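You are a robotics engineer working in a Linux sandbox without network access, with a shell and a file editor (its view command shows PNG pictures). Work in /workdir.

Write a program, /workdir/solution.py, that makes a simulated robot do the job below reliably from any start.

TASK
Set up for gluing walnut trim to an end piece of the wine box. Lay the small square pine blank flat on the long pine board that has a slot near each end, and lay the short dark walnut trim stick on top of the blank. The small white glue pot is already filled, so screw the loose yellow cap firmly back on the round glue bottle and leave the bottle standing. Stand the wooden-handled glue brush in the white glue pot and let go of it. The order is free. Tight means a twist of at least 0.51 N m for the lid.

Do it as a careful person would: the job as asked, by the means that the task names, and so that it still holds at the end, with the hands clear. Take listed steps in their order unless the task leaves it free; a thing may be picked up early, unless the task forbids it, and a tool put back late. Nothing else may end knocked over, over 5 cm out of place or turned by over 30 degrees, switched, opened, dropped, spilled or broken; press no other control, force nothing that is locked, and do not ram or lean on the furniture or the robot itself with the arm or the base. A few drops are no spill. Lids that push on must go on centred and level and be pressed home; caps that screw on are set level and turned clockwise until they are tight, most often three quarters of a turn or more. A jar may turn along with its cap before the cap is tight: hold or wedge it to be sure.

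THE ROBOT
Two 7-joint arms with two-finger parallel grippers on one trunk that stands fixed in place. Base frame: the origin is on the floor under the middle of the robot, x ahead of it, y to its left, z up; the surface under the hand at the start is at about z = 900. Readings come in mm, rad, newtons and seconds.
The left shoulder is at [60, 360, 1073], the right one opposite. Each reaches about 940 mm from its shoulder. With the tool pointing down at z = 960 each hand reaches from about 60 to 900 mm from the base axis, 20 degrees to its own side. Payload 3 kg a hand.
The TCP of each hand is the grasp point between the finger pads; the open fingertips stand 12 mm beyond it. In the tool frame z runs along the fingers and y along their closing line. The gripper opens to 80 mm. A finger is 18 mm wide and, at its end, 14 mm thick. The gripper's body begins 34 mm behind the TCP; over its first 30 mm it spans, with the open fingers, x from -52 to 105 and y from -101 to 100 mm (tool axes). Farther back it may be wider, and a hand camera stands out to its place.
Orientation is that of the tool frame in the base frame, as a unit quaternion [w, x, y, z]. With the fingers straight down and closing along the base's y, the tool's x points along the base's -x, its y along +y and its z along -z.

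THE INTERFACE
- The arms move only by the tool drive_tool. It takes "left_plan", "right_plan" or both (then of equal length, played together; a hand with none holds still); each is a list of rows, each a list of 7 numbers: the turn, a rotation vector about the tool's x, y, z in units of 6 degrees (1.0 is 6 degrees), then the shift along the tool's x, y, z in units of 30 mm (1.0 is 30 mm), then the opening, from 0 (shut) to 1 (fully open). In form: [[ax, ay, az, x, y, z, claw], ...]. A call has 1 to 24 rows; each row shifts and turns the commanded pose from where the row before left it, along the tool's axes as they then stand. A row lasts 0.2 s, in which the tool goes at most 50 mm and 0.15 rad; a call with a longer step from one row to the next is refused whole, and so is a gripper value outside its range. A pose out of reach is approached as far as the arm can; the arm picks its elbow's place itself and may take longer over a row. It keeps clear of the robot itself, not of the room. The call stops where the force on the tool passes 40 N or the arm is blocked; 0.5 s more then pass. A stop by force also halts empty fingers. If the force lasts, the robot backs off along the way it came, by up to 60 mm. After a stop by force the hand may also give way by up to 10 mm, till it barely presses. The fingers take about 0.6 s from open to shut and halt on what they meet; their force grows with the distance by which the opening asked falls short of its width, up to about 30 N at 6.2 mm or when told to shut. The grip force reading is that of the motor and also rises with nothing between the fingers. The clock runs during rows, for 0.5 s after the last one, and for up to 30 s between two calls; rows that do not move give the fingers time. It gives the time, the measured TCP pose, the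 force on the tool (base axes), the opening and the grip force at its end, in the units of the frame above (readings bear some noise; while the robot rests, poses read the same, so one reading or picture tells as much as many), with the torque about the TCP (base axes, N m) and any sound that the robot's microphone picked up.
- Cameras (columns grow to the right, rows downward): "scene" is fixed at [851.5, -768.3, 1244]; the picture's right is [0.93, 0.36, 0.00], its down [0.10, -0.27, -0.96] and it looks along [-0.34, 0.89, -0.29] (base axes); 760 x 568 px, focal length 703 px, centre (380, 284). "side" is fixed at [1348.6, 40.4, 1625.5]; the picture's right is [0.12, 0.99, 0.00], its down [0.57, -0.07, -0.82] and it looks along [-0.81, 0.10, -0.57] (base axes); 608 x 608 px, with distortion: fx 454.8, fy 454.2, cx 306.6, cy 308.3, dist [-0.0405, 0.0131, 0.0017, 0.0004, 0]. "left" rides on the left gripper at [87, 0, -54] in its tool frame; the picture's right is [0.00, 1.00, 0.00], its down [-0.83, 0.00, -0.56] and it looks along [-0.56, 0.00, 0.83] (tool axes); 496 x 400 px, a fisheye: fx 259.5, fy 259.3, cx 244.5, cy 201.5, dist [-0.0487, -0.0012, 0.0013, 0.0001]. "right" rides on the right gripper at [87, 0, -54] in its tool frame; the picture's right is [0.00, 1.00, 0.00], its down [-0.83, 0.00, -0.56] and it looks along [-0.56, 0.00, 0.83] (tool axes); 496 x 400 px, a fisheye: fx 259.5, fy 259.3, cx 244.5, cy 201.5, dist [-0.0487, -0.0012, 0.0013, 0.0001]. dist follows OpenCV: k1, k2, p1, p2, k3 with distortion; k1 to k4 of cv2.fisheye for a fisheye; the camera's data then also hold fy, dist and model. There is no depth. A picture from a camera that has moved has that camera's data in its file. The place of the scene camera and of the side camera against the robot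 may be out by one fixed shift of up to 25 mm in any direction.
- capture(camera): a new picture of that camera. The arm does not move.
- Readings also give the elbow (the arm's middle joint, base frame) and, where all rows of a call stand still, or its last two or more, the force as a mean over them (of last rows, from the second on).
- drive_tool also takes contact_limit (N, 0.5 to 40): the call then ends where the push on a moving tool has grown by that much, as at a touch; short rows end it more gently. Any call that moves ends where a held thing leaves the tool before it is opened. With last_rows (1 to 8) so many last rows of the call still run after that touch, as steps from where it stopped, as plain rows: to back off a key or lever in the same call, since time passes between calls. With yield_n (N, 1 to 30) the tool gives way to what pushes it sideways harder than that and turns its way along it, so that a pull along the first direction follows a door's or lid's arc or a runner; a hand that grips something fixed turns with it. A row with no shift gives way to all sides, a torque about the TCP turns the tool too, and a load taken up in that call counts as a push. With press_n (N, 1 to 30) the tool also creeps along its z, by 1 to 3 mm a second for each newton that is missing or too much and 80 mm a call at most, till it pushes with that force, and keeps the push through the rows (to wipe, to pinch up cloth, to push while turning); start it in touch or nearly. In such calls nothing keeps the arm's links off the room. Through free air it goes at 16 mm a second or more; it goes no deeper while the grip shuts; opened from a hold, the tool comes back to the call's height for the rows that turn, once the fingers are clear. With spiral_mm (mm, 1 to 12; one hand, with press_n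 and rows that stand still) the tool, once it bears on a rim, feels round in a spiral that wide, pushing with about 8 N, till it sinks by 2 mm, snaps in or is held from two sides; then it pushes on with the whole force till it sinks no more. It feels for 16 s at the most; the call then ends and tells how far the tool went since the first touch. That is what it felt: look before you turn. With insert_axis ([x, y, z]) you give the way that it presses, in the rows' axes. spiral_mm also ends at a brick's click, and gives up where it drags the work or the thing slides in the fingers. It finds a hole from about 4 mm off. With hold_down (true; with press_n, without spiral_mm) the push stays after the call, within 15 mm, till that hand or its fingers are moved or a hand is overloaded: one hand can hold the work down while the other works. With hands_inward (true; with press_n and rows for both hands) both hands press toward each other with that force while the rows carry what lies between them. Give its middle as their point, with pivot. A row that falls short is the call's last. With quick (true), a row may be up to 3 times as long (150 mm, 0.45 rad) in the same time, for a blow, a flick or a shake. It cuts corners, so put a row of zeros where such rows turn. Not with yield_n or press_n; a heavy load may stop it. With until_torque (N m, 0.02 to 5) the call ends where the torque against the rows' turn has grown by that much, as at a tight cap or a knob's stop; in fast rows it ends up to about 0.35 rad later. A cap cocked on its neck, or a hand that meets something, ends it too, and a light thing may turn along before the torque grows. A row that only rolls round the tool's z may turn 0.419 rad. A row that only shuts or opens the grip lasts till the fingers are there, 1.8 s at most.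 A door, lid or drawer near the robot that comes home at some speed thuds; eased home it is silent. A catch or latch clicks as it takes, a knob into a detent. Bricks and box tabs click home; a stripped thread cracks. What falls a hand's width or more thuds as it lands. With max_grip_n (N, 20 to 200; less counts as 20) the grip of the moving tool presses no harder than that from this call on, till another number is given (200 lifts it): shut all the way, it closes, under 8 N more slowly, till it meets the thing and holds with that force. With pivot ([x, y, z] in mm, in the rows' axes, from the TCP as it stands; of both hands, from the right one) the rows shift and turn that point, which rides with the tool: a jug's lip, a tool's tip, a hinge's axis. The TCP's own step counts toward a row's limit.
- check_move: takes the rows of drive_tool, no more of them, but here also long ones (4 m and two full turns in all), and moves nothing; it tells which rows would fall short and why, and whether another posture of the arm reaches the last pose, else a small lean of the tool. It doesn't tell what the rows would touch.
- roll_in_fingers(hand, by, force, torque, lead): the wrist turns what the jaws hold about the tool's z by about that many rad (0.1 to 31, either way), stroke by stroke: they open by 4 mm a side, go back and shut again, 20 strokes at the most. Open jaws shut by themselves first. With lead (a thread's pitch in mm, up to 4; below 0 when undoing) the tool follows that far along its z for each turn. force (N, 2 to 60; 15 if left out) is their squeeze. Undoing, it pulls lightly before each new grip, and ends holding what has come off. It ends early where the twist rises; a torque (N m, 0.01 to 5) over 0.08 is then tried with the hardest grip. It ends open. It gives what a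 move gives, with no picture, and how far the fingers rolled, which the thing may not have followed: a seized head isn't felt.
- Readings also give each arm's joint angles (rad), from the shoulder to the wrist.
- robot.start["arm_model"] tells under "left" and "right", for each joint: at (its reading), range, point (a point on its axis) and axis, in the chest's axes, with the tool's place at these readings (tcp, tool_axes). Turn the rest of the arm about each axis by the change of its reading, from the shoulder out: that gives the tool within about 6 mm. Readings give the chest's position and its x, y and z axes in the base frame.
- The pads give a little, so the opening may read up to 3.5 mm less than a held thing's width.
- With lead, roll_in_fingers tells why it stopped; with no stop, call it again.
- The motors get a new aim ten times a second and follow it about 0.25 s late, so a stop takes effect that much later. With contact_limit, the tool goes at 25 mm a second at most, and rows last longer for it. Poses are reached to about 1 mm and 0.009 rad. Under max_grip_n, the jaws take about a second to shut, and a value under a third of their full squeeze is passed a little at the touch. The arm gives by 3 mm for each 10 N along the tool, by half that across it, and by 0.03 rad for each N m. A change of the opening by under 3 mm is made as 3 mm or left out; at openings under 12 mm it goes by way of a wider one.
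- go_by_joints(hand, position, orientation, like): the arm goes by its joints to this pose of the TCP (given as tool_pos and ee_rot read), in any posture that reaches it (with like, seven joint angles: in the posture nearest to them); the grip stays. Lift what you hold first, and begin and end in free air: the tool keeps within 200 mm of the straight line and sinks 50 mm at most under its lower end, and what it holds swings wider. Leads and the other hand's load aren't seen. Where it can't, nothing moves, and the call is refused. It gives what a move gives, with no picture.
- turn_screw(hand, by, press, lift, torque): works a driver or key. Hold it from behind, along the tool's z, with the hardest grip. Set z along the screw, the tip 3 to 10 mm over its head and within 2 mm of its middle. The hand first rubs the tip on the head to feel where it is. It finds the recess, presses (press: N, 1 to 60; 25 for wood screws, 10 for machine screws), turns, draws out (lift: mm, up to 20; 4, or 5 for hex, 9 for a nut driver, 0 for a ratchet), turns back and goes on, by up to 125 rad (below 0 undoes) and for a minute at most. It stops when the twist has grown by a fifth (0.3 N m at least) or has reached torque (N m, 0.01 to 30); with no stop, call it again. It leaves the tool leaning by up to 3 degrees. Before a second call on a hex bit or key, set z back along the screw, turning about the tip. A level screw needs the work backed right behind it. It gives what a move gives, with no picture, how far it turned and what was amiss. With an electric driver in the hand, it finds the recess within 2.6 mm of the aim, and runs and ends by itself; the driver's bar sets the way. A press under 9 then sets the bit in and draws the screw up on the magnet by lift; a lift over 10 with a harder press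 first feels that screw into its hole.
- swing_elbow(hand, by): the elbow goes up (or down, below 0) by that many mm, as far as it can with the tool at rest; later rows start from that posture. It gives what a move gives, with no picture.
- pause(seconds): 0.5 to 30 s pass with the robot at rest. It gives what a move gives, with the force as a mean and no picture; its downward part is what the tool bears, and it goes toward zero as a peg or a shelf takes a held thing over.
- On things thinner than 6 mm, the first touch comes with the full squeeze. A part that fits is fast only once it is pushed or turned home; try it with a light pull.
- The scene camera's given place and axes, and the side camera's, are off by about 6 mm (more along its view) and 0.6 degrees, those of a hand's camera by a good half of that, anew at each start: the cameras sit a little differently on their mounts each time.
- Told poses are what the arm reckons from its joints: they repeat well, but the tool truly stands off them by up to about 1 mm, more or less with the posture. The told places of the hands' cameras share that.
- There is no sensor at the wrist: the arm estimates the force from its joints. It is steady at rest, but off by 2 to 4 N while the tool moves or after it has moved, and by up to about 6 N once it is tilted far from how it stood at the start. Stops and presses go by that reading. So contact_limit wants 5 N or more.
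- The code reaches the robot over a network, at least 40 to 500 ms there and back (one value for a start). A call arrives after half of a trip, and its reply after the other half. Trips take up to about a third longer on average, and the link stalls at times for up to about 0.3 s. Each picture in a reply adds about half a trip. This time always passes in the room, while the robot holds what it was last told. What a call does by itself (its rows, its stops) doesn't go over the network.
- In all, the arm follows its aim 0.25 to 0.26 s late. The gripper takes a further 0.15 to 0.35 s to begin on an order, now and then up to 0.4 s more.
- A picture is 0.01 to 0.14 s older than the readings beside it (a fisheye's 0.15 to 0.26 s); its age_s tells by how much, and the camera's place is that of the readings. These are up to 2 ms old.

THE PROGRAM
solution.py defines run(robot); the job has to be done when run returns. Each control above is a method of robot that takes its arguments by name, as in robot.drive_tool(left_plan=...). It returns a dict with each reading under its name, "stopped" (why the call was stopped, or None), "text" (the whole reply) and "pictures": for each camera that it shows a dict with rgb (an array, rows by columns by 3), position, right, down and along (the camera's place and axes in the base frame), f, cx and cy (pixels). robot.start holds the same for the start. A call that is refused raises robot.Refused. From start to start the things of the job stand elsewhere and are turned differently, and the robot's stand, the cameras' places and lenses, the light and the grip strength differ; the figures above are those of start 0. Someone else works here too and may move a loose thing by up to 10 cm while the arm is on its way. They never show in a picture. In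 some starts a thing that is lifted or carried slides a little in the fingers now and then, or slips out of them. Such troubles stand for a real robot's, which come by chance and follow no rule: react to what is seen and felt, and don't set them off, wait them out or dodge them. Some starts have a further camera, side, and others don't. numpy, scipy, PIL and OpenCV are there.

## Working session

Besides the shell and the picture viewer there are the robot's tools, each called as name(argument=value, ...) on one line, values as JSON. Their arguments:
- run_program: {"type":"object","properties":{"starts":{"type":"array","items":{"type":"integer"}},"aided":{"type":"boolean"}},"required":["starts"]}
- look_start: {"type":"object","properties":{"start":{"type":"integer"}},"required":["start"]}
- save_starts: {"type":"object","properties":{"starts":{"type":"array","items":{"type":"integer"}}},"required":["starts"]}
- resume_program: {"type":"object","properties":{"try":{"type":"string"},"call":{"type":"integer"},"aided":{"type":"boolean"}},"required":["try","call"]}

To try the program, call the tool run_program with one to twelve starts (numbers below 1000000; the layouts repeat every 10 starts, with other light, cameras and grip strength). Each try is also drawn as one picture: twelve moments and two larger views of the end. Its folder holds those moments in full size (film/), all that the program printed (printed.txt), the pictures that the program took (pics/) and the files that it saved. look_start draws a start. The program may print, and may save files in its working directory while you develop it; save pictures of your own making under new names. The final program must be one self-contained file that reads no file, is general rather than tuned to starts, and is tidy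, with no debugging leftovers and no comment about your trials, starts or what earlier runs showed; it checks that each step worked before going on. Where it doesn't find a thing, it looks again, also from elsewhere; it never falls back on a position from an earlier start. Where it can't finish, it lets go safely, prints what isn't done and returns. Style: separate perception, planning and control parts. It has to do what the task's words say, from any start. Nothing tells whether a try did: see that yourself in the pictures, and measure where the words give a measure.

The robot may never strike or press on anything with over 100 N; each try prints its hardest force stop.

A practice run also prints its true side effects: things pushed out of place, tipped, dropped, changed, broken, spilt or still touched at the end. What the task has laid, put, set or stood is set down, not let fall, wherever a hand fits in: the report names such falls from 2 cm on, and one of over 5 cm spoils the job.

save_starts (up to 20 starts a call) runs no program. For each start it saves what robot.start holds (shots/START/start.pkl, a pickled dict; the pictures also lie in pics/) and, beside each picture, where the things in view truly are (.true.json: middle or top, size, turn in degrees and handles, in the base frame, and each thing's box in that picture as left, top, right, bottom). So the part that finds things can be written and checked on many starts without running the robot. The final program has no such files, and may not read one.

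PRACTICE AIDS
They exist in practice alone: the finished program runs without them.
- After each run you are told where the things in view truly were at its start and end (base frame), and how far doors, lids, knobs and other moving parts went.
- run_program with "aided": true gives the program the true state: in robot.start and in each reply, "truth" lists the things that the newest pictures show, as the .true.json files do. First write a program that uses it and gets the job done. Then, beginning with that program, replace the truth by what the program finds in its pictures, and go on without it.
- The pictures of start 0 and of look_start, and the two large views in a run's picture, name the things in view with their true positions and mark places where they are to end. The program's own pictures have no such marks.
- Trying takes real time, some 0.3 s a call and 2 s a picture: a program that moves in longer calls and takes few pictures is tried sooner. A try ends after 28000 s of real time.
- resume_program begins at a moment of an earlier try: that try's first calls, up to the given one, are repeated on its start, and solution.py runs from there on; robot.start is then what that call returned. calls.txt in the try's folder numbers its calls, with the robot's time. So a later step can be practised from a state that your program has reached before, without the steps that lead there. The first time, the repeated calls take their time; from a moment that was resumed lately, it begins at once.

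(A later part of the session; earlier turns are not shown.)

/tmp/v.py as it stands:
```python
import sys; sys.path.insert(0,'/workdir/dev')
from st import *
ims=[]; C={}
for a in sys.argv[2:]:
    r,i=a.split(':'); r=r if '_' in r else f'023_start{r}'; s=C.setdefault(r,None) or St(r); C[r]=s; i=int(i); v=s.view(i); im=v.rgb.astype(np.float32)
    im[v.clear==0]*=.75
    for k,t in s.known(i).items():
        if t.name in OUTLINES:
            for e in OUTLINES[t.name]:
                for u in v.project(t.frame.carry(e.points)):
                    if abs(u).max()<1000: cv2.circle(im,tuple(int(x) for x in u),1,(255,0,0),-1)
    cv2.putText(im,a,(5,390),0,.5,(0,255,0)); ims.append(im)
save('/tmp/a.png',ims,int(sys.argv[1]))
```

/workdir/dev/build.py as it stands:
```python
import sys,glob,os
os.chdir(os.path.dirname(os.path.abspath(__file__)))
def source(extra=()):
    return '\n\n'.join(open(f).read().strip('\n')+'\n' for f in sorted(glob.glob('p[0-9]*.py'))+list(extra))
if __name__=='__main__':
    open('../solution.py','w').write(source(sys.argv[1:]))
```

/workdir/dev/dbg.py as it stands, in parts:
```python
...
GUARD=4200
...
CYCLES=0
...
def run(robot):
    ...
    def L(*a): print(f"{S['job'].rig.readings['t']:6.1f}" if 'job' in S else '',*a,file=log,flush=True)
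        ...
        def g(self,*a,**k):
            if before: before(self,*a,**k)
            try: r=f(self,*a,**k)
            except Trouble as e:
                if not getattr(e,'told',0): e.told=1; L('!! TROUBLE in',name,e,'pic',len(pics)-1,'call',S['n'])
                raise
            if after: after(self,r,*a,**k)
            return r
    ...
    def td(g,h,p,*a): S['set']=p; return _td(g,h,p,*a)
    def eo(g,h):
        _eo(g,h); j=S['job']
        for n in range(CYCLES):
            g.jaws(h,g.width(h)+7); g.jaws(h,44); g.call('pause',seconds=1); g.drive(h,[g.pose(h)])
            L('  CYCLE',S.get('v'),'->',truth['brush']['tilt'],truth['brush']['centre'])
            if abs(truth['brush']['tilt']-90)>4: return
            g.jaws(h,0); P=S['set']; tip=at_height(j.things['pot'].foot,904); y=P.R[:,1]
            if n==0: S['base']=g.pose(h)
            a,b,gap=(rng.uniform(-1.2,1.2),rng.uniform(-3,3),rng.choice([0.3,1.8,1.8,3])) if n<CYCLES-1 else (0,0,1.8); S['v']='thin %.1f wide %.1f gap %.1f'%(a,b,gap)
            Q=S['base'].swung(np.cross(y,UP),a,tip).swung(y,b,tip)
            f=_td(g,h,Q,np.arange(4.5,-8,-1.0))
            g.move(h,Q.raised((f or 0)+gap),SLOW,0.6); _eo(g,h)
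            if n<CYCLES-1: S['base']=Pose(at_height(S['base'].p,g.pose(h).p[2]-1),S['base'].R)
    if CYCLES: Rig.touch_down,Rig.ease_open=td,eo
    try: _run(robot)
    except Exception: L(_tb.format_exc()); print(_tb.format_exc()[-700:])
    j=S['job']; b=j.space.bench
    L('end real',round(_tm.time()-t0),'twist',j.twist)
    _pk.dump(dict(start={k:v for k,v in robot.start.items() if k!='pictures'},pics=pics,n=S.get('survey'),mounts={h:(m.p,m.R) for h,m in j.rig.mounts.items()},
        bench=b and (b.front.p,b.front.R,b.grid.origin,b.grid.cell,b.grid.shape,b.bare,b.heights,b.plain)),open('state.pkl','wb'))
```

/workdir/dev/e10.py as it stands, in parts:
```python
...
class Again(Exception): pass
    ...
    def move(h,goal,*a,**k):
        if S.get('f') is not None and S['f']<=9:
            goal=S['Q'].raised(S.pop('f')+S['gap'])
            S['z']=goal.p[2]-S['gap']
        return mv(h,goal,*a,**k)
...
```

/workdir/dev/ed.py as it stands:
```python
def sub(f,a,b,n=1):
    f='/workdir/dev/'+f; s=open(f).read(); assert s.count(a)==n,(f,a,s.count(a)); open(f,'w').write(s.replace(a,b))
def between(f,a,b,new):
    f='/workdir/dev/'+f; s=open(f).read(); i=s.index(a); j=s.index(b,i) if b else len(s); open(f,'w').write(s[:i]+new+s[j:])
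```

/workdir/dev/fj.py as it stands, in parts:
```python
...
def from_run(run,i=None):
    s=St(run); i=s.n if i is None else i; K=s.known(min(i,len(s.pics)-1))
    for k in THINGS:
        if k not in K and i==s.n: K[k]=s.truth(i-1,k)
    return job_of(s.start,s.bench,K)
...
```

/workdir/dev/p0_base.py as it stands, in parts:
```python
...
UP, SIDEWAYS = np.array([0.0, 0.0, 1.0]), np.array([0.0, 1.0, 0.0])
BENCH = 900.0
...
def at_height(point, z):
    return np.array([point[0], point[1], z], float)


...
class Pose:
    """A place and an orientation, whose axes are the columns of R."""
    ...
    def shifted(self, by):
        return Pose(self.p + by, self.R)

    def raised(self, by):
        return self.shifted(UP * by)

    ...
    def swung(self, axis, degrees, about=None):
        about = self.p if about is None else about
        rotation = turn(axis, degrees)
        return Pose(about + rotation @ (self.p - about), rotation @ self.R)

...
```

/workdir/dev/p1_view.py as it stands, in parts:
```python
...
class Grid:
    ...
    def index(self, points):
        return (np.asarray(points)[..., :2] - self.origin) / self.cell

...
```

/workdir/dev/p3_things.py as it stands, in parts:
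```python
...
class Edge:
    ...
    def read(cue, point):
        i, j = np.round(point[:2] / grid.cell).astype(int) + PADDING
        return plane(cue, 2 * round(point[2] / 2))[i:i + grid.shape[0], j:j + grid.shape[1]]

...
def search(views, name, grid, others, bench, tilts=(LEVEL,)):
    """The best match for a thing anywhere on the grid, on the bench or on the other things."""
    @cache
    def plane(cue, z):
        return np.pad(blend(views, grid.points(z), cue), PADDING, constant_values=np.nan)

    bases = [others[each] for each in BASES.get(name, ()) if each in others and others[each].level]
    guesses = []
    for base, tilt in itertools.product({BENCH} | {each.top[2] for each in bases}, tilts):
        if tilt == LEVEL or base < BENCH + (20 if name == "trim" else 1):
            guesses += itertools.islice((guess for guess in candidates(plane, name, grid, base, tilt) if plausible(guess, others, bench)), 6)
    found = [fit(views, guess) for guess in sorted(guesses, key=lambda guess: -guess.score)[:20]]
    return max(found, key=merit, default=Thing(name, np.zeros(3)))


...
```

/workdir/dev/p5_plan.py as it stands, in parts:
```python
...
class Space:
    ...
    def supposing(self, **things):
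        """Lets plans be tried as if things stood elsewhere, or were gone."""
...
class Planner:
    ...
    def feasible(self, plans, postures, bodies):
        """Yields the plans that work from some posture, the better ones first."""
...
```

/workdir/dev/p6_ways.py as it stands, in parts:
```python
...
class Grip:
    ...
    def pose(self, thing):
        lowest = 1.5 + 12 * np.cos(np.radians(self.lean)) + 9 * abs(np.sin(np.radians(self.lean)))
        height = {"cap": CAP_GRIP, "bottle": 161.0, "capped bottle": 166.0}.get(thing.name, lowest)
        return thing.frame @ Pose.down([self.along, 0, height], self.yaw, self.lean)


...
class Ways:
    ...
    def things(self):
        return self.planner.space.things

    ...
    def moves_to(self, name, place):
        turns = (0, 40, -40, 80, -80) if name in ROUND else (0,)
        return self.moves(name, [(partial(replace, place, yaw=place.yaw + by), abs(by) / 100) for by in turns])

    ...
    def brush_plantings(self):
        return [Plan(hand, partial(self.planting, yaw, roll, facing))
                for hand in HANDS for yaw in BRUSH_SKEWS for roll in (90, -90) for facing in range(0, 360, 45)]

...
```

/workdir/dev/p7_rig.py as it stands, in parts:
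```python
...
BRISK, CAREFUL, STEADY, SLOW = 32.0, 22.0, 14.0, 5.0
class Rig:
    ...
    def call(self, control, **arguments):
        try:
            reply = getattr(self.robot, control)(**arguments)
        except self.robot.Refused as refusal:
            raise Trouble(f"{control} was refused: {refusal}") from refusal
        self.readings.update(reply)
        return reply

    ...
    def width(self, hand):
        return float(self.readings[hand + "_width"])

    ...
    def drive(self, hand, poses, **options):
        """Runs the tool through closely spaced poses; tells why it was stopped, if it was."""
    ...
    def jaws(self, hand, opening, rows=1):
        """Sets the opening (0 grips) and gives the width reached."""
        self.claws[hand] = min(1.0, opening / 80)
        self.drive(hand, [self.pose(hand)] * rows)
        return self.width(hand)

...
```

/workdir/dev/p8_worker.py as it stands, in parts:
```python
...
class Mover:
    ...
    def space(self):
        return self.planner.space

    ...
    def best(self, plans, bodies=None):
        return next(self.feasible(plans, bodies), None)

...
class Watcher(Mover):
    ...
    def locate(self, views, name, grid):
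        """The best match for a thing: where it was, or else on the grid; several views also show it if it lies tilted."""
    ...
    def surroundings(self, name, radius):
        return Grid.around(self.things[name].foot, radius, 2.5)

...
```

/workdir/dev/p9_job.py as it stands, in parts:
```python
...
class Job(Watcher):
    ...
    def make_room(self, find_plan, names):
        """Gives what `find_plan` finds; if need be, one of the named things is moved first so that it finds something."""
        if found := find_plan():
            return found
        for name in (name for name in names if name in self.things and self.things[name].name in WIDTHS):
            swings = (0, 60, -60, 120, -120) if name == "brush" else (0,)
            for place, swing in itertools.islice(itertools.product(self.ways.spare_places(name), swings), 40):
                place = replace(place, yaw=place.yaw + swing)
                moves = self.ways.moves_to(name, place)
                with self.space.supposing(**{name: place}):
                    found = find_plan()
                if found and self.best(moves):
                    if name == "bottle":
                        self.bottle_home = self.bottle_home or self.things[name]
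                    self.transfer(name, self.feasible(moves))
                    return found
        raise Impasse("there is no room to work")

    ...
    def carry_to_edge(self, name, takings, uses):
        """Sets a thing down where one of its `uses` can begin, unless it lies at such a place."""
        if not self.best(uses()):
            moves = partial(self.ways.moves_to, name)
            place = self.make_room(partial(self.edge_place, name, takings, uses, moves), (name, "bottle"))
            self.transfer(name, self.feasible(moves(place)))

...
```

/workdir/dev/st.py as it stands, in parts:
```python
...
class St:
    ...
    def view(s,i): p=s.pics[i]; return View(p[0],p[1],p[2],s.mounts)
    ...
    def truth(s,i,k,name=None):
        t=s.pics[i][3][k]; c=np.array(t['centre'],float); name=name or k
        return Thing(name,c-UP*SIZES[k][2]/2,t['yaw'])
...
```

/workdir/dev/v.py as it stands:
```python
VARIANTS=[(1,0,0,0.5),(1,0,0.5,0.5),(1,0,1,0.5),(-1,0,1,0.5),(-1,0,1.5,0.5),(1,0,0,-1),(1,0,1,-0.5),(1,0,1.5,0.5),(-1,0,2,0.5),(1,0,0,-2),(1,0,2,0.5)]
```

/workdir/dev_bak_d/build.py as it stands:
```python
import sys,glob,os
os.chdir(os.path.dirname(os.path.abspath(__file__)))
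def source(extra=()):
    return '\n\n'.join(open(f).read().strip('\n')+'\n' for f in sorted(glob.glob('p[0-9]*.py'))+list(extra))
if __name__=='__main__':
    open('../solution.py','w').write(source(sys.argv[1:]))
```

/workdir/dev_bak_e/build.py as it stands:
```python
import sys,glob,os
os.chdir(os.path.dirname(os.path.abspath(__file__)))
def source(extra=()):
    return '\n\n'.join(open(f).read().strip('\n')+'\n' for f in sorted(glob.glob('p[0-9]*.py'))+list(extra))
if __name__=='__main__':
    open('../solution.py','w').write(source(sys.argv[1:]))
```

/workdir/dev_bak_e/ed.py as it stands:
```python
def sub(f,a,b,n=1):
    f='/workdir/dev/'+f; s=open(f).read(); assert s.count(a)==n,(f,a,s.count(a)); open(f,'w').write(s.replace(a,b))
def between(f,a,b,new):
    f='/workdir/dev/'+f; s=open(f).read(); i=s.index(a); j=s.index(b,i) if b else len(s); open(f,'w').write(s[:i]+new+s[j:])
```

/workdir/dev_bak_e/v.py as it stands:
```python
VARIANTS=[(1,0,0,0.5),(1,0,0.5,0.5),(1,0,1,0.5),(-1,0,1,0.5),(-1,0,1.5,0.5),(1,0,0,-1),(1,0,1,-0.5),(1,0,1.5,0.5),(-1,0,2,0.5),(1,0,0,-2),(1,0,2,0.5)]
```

```bash
cd /workdir/dev; cat fj.py why.py /tmp/h.py; python3 /tmp/v.py 3 044_start91:67 044_start91:68 044_start91:69 044_start97:161 044_start97:162 044_start97:163
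```

```text
"""offline Job on a saved layout (no robot)"""
from data import *
from st import St, crop, edge_scores
class Fake:
    Refused=RuntimeError
    def __init__(s,start): s.start=start
def job_of(start,bench,things):
    J=Job(Fake(start)); J.planner.space=Space(bench,things); J.missing=set()
    for h in HANDS: J.rig.readings[h+'_joint angles']=J.rests[h]
    def transfer(name,plans,onto=None):
        p=next(plans); fr=p["set"]@p["grip"].inverse()@J.things[name].frame
        J.things[name]=replace(J.things[name],foot=fr.p,yaw=bearing(fr.R[:,0])); print('   moved',name,fr.p,d(p),flush=True)
    J.transfer=transfer
    return J
def layout(i):
    st,pics,n=pickle.load(open(RUNS[i],'rb')); T=truths(pics[-1][3]); f=f'/tmp/bench{i}.pkl'
    b=pickle.load(open(f,'rb')) if os.path.exists(f) else bench_of(i,load(i)[1])
    return job_of(st,b,T)
def from_run(run,i=None):
    s=St(run); i=s.n if i is None else i; K=s.known(min(i,len(s.pics)-1))
    for k in THINGS:
        if k not in K and i==s.n: K[k]=s.truth(i-1,k)
    return job_of(s.start,s.bench,K)
def d(p): return 'NONE' if p is None else f"{p.hand} c{p.cost:.1f} "+' '.join(str((a.yaw,a.lean,a.opening,a.along)) if isinstance(a,Grip) else f'{a:.0f}' if isinstance(a,(int,float)) else '' for a in p.draft.args[1:])
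from fj import *
from collections import Counter
def blame(P,pts,rad,touch=()):
    g={'clutter':(P.space.to_clutter(pts)-rad).min(),'bench':(P.space.to_bench(pts)-rad).min()}
    g|={n:(t.distance(pts)-rad).min() for n,t in P.space.things.items() if n not in touch}
    return g
def why(J,plans,bodies=None,limit=500,detours=False,each=False):
    P=J.planner; C=Counter(); rng=np.random.default_rng(0); plans=list(plans)
    bodies={h:P.body(h,J.rests[h]) for h in HANDS}|(bodies or {})
    if detours: plans+=[Plan(p.hand,partial(p.draft,*a)) for p in plans for a,_ in p.detours]
    if len(plans)>limit: plans=[plans[k] for k in rng.choice(len(plans),limit,replace=False)]
    for plan in plans:
        stops=plan.draft(); arm=P.arms[plan.hand]
        if not stops: C['nodraft']+=1; continue
        far=[n for n,s in stops.items() if np.linalg.norm(s.pose.backed(207).p-arm.shoulder)>=810]
        if far: C[plan.hand[0]+' far '+far[0]]+=1; continue
        legs=[];prev=None;bad=None
        for n,s in stops.items():
            leg=prev.line_to(s.pose,30,12) if prev else [s.pose]; prev=s.pose; legs+=[(n,x) for x in leg]
            hb=hand_balls(s.opening); g=blame(P,placed(hb,*stacked(leg)),hb[:,3],s.touching)
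            if len(s.load): g|={'L'+k:v for k,v in blame(P,placed(s.load,*stacked(leg)),0,s.touching).items() if k!='bench'}
            k=min(g,key=g.get)
            if g[k]<0: bad=f'{plan.hand[0]} {n} hits {k}'; break
        if not bad:
          q=arm.postures(legs[0][1]); oth=bodies[other(plan.hand)]
          if not len(q): bad=plan.hand[0]+' no IK first'
          else:
           for j,(n,x) in enumerate(legs):
            now,e=arm.solve(np.tile(x.p,(len(q),1)),np.tile(x.R,(len(q),1,1)),q,3)
            ok=(e<3)&(arm.slack(now)>0.15)
            if not ok.any():
                b=e.argmin(); sl=np.minimum(now[b]-arm.low,arm.high-now[b]); bad=f'{plan.hand[0]} {n} IK '+(f'q{sl.argmin()+1}' if sl.min()<0.15 else 'reach'); break
            now=now[ok]; r=P.arm_room(plan.hand,now,oth)
            if r.max()<0:
                c=arm.link_centres(*arm.frames(now[r.argmax()][None]))[0]; m=arm.links>=3; g=blame(P,c[m],arm.balls[m,3]); k=min(g,key=g.get)
                bad=f'{plan.hand[0]} {n} arm {k if g[k]<12 else "self"}'; break
            q=now[r>0]
        C[bad or plan.hand[0]+' OK']+=1
        if each: print('     ',d(plan),bad)
    print('   ',dict(C.most_common(14)),'OK',C['l OK'],C['r OK'])
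import sys; sys.path.insert(0,'/workdir/dev')
from why import *
J=from_run('027_start51'); W=J.ways
J.things.pop('cap'); J.things['bottle']=replace(J.things['bottle'],name='capped bottle'); J.things['blank']=Thing('blank',J.things['board'].top,J.things['board'].yaw); J.things['trim']=Thing('trim',J.things['blank'].top,J.things['board'].yaw)
for k,t in J.things.items(): print(k,t.foot,round(t.yaw))
print(J.space.bench.front.p,J.space.ends)
holds=sorted({(plan.hand,*plan.draft.args[:2]) for plan in J.feasible(W.brush_plantings())}); print(holds)
tk=W.brush_takings(holds); print(len(tk)); why(J,tk)
for t in itertools.islice(J.feasible(tk),40):
    hand,place,yaw,roll=t.draft.args
    with J.space.supposing(brush=place):
        u=J.best(W.brush_standings([hand],[yaw],[roll]))
        print(d(t),place.foot,round(place.yaw),'|',d(u))
        if not u: why(J,W.brush_standings([hand],[yaw],[roll]),detours=True)
    if u: print('      ',d(J.best(W.moves_to('brush',place))))
```

View /tmp/a.png

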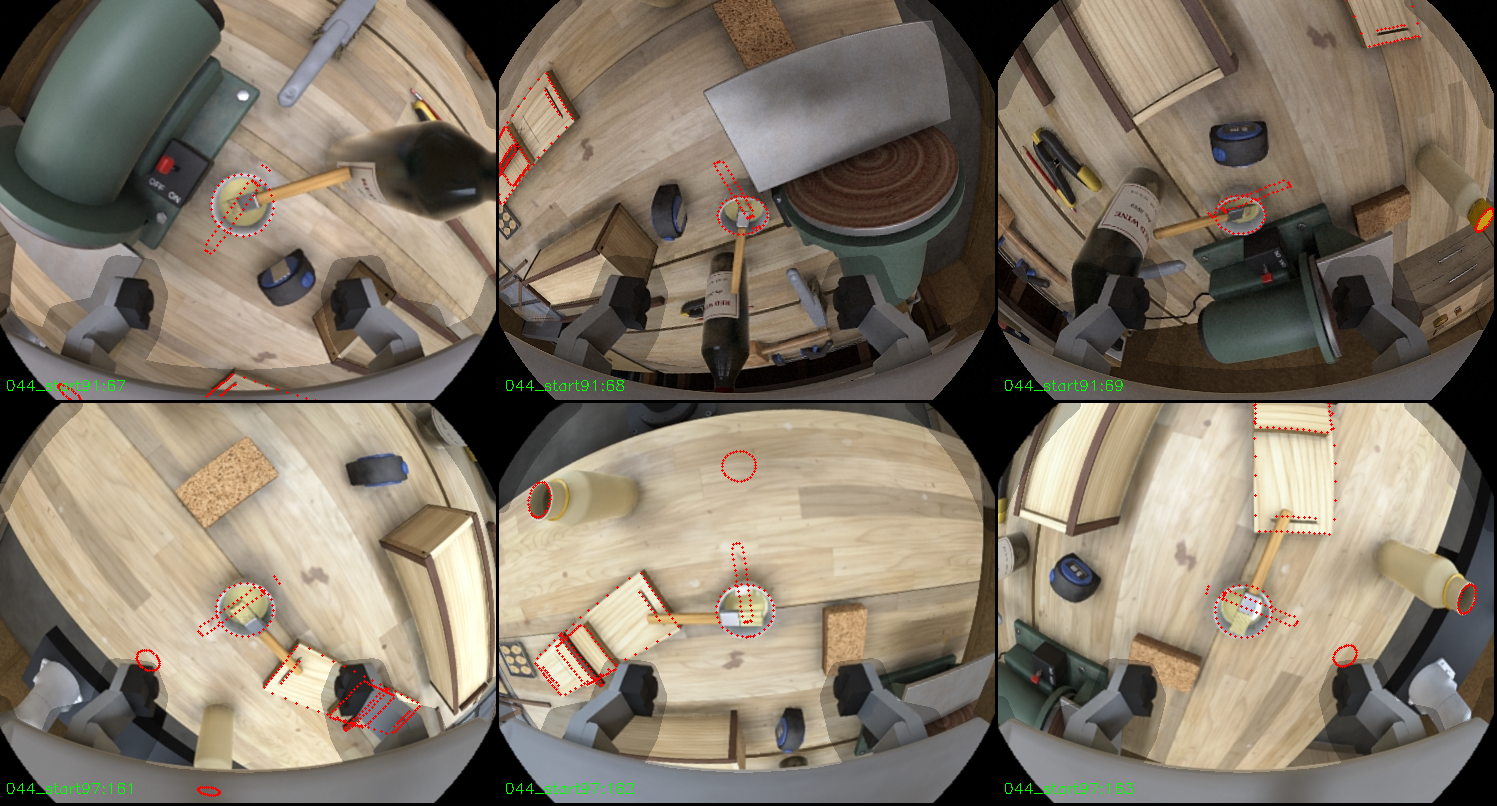

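```bash
cd /workdir/dev; cp -r ../dev ../dev_bak_f 2>/dev/null; python3 - <<'E'
from ed import *
sub('p3_things.py','''base < BENCH + (20 if name == "trim" else 1)''','''base < BENCH + (1 if name == "blank" else 20)''')
sub('p9_job.py','''                moves = self.ways.moves_to(name, place)
                with self.space.supposing(**{name: place}):
                    found = find_plan()
                if found and self.best(moves):
                    if name == "bottle":''','''                moves = self.ways.moves_to(name, place)
                if not self.best(moves):
                    continue
                with self.space.supposing(**{name: place}):
                    found = find_plan()
                if found:
                    if name == "bottle":''')
E
cat > /tmp/t97.py <<'E'
import sys,time; sys.path.insert(0,'/workdir/dev')
from why import *
s=St('044_start97'); J=from_run('044_start97',161)
views=[s.view(i) for i in (161,162,163)]
t0=time.time(); t=J.locate(views,'brush',J.surroundings('brush',200)); print(t.foot,t.yaw,t.tilt,t.score,t.sighted,time.time()-t0, s.pics[163][3]['brush'])
J.things['brush']=t
holds={(plan.hand,*plan.draft.args[:2]) for plan in J.feasible(J.ways.brush_plantings())}
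J.carry_to_edge("brush", partial(J.ways.brush_takings, sorted(holds)), J.ways.brush_standings); print(time.time()-t0)
E
OMP_NUM_THREADS=1 python3 /tmp/t97.py
```

```text
[734.5 214.3 937.2] 89.33233763002356 (0.0, -14.0) 1.0 1.0 22.251994848251343 {'name': 'glue brush', 'centre': [733.0, 213.0, 941.0], 'size': [160.0, 19.0, 11.0], 'yaw': 89.0, 'tilt': 168, 'foot_top_z': [918.0, 963.0]}
   moved brush [502.  214.7 900. ] left c4.0  (180, 18, 36.0, 0)  190 0
56.316896200180054
```

```bash
cd /workdir/dev; python3 - <<'E'
from ed import *
s=open('dbg.py').read()
a=s.index("    def eo(g,h):"); b=s.index("    if CYCLES: Rig")
s=s[:a]+'''    def eo(g,h):
        j=S['job']; w=g.width(h); P=S['set']; y=P.R[:,1]; base=g.pose(h).raised(-1.8); tip=at_height(j.things['pot'].foot,904)
        def state():
            b=truth['brush']; return b['tilt'],b['centre'],b['yaw']
        def raw(*steps):
            rows=[[0,0,0,0,0,0,min(1,(w+o)/80)] for o,n in steps for _ in range(n)]; g.claws[h]=rows[-1][-1]
            for k in range(0,len(rows),24): g.call('drive_tool',**{h+'_plan':rows[k:k+24]})
        for n in range(CYCLES):
            if _tm.time()-t0>GUARD-500: break
            a,b,gap,pro=(rng.uniform(-1.2,1.2),rng.uniform(-3,3),rng.choice([0.6,1.8]),rng.choice(['A','B'])) if n else (0,0,1.8,'A')
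            if n: g.move(h,base.swung(np.cross(y,UP),a,tip).swung(y,b,tip).raised(gap),SLOW,0.6)
            g.drive(h,[g.pose(h)]); s0=state()
            if pro=='A': raw((1.7,12)); raw((5,6))
            else: raw((1.7,24)); raw((5,24))
            raw((20,8)); s1=state()
            if abs(s1[0]-90)>1 or n%12==0: g.call('capture',camera=h)
            s2=s1
            if abs(s1[0]-90)>1 and abs(s1[0]-90)<12 or n%3==0:
                raw((5,16),(20,8)); s2=state()
            L('  CYCLE',pro,'thin %.1f wide %.1f gap %.1f w %.1f'%(a,b,gap,w),'|',s0[0],s1[0],s2[0],'|',s0[1],s1[1],s2[1],s1[2],'pic',len(pics)-1)
            if abs(s2[0]-90)>12: return
            g.move(h,base,SLOW,0.6) if abs(s2[0]-90)>1 else None
            g.jaws(h,0); base=Pose(g.pose(h).p,base.R) if 0 else base
            c=np.array(truth['brush']['centre'],float); g.drive(h,[g.pose(h)]); 
            now=g.pose(h); base=Pose(now.p,base.R); tip=at_height(now.p,904)
            off=(j.things['pot'].foot-tip)*[1,1,0]
            if np.linalg.norm(off)>8: g.move(h,now.raised(3),SLOW,0.8); base=base.shifted(off); tip=tip+off; g.move(h,base.raised(3),SLOW,0.8)
        g.move(h,base.raised(1.8),SLOW,0.6); _eo(g,h)
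'''+s[b:]
open('dbg.py','w').write(s)
E
grep -n "class Pose" -A75 p0_base.py | grep -n "def swung" -A8; grep -n "def swung" -A6 p0_base.py
```

```text
38:98-    def swung(self, axis, degrees, about=None):
39-99-        about = self.p if about is None else about
40-100-        rotation = turn(axis, degrees)
41-101-        return Pose(about + rotation @ (self.p - about), rotation @ self.R)
42-102-
43-103-    def gap(self, to):
44-104-        """The distance and the angle to another pose."""
45-105-        cosine = (np.trace(self.R.T @ to.R) - 1) / 2
46-106-        return float(np.linalg.norm(to.p - self.p)), float(np.degrees(np.arccos(np.clip(cosine, -1, 1))))
98:    def swung(self, axis, degrees, about=None):
99-        about = self.p if about is None else about
100-        rotation = turn(axis, degrees)
101-        return Pose(about + rotation @ (self.p - about), rotation @ self.R)
102-
103-    def gap(self, to):
104-        """The distance and the angle to another pose."""
```

```bash
cd /workdir/dev; python3 - <<'E'
s=open('dbg.py').read()
a=s.index("            g.move(h,base,SLOW,0.6) if abs"); b=s.index("        g.move(h,base.raised(1.8)")
s=s[:a]+'''            if abs(s2[0]-90)<=1: base=Pose(p0+(np.array(s2[1])-c0)*[1,1,0],base.R)
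            g.move(h,base,SLOW,0.6); g.jaws(h,0); tip=at_height(base.p-p0+c0,904)
            if np.linalg.norm(base.p-p0)>7: g.move(h,base.raised(3),SLOW,0.8); base=Pose(p0,base.R); tip=at_height(c0,904); g.move(h,base.raised(3),SLOW,0.8)
'''+s[b:]
s=s.replace("tip=at_height(j.things['pot'].foot,904)\n        def state","g.drive(h,[g.pose(h)]); p0=base.p; c0=np.array(truth['brush']['centre'],float); tip=at_height(c0,904)\n        def state")
open('dbg.py','w').write(s)
E
sed -n '/def eo/,/if CYCLES/p' dbg.py; python3 build.py dbg.py; echo 'CYCLES=90; GUARD=3300' >> ../solution.py; python3 -c "import ast;ast.parse(open('/workdir/solution.py').read())"
```

```text
    def eo(g,h):
        j=S['job']; w=g.width(h); P=S['set']; y=P.R[:,1]; base=g.pose(h).raised(-1.8); g.drive(h,[g.pose(h)]); p0=base.p; c0=np.array(truth['brush']['centre'],float); tip=at_height(c0,904)
        def state():
            b=truth['brush']; return b['tilt'],b['centre'],b['yaw']
        def raw(*steps):
            rows=[[0,0,0,0,0,0,min(1,(w+o)/80)] for o,n in steps for _ in range(n)]; g.claws[h]=rows[-1][-1]
            for k in range(0,len(rows),24): g.call('drive_tool',**{h+'_plan':rows[k:k+24]})
        for n in range(CYCLES):
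            if _tm.time()-t0>GUARD-500: break
            a,b,gap,pro=(rng.uniform(-1.2,1.2),rng.uniform(-3,3),rng.choice([0.6,1.8]),rng.choice(['A','B'])) if n else (0,0,1.8,'A')
            if n: g.move(h,base.swung(np.cross(y,UP),a,tip).swung(y,b,tip).raised(gap),SLOW,0.6)
            g.drive(h,[g.pose(h)]); s0=state()
            if pro=='A': raw((1.7,12)); raw((5,6))
            else: raw((1.7,24)); raw((5,24))
            raw((20,8)); s1=state()
            if abs(s1[0]-90)>1 or n%12==0: g.call('capture',camera=h)
            s2=s1
            if abs(s1[0]-90)>1 and abs(s1[0]-90)<12 or n%3==0:
                raw((5,16),(20,8)); s2=state()
            L('  CYCLE',pro,'thin %.1f wide %.1f gap %.1f w %.1f'%(a,b,gap,w),'|',s0[0],s1[0],s2[0],'|',s0[1],s1[1],s2[1],s1[2],'pic',len(pics)-1)
            if abs(s2[0]-90)>12: return
            if abs(s2[0]-90)<=1: base=Pose(p0+(np.array(s2[1])-c0)*[1,1,0],base.R)
            g.move(h,base,SLOW,0.6); g.jaws(h,0); tip=at_height(base.p-p0+c0,904)
            if np.linalg.norm(base.p-p0)>7: g.move(h,base.raised(3),SLOW,0.8); base=Pose(p0,base.R); tip=at_height(c0,904); g.move(h,base.raised(3),SLOW,0.8)
        g.move(h,base.raised(1.8),SLOW,0.6); _eo(g,h)
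    if CYCLES: Rig.touch_down,Rig.ease_open=td,eo
```

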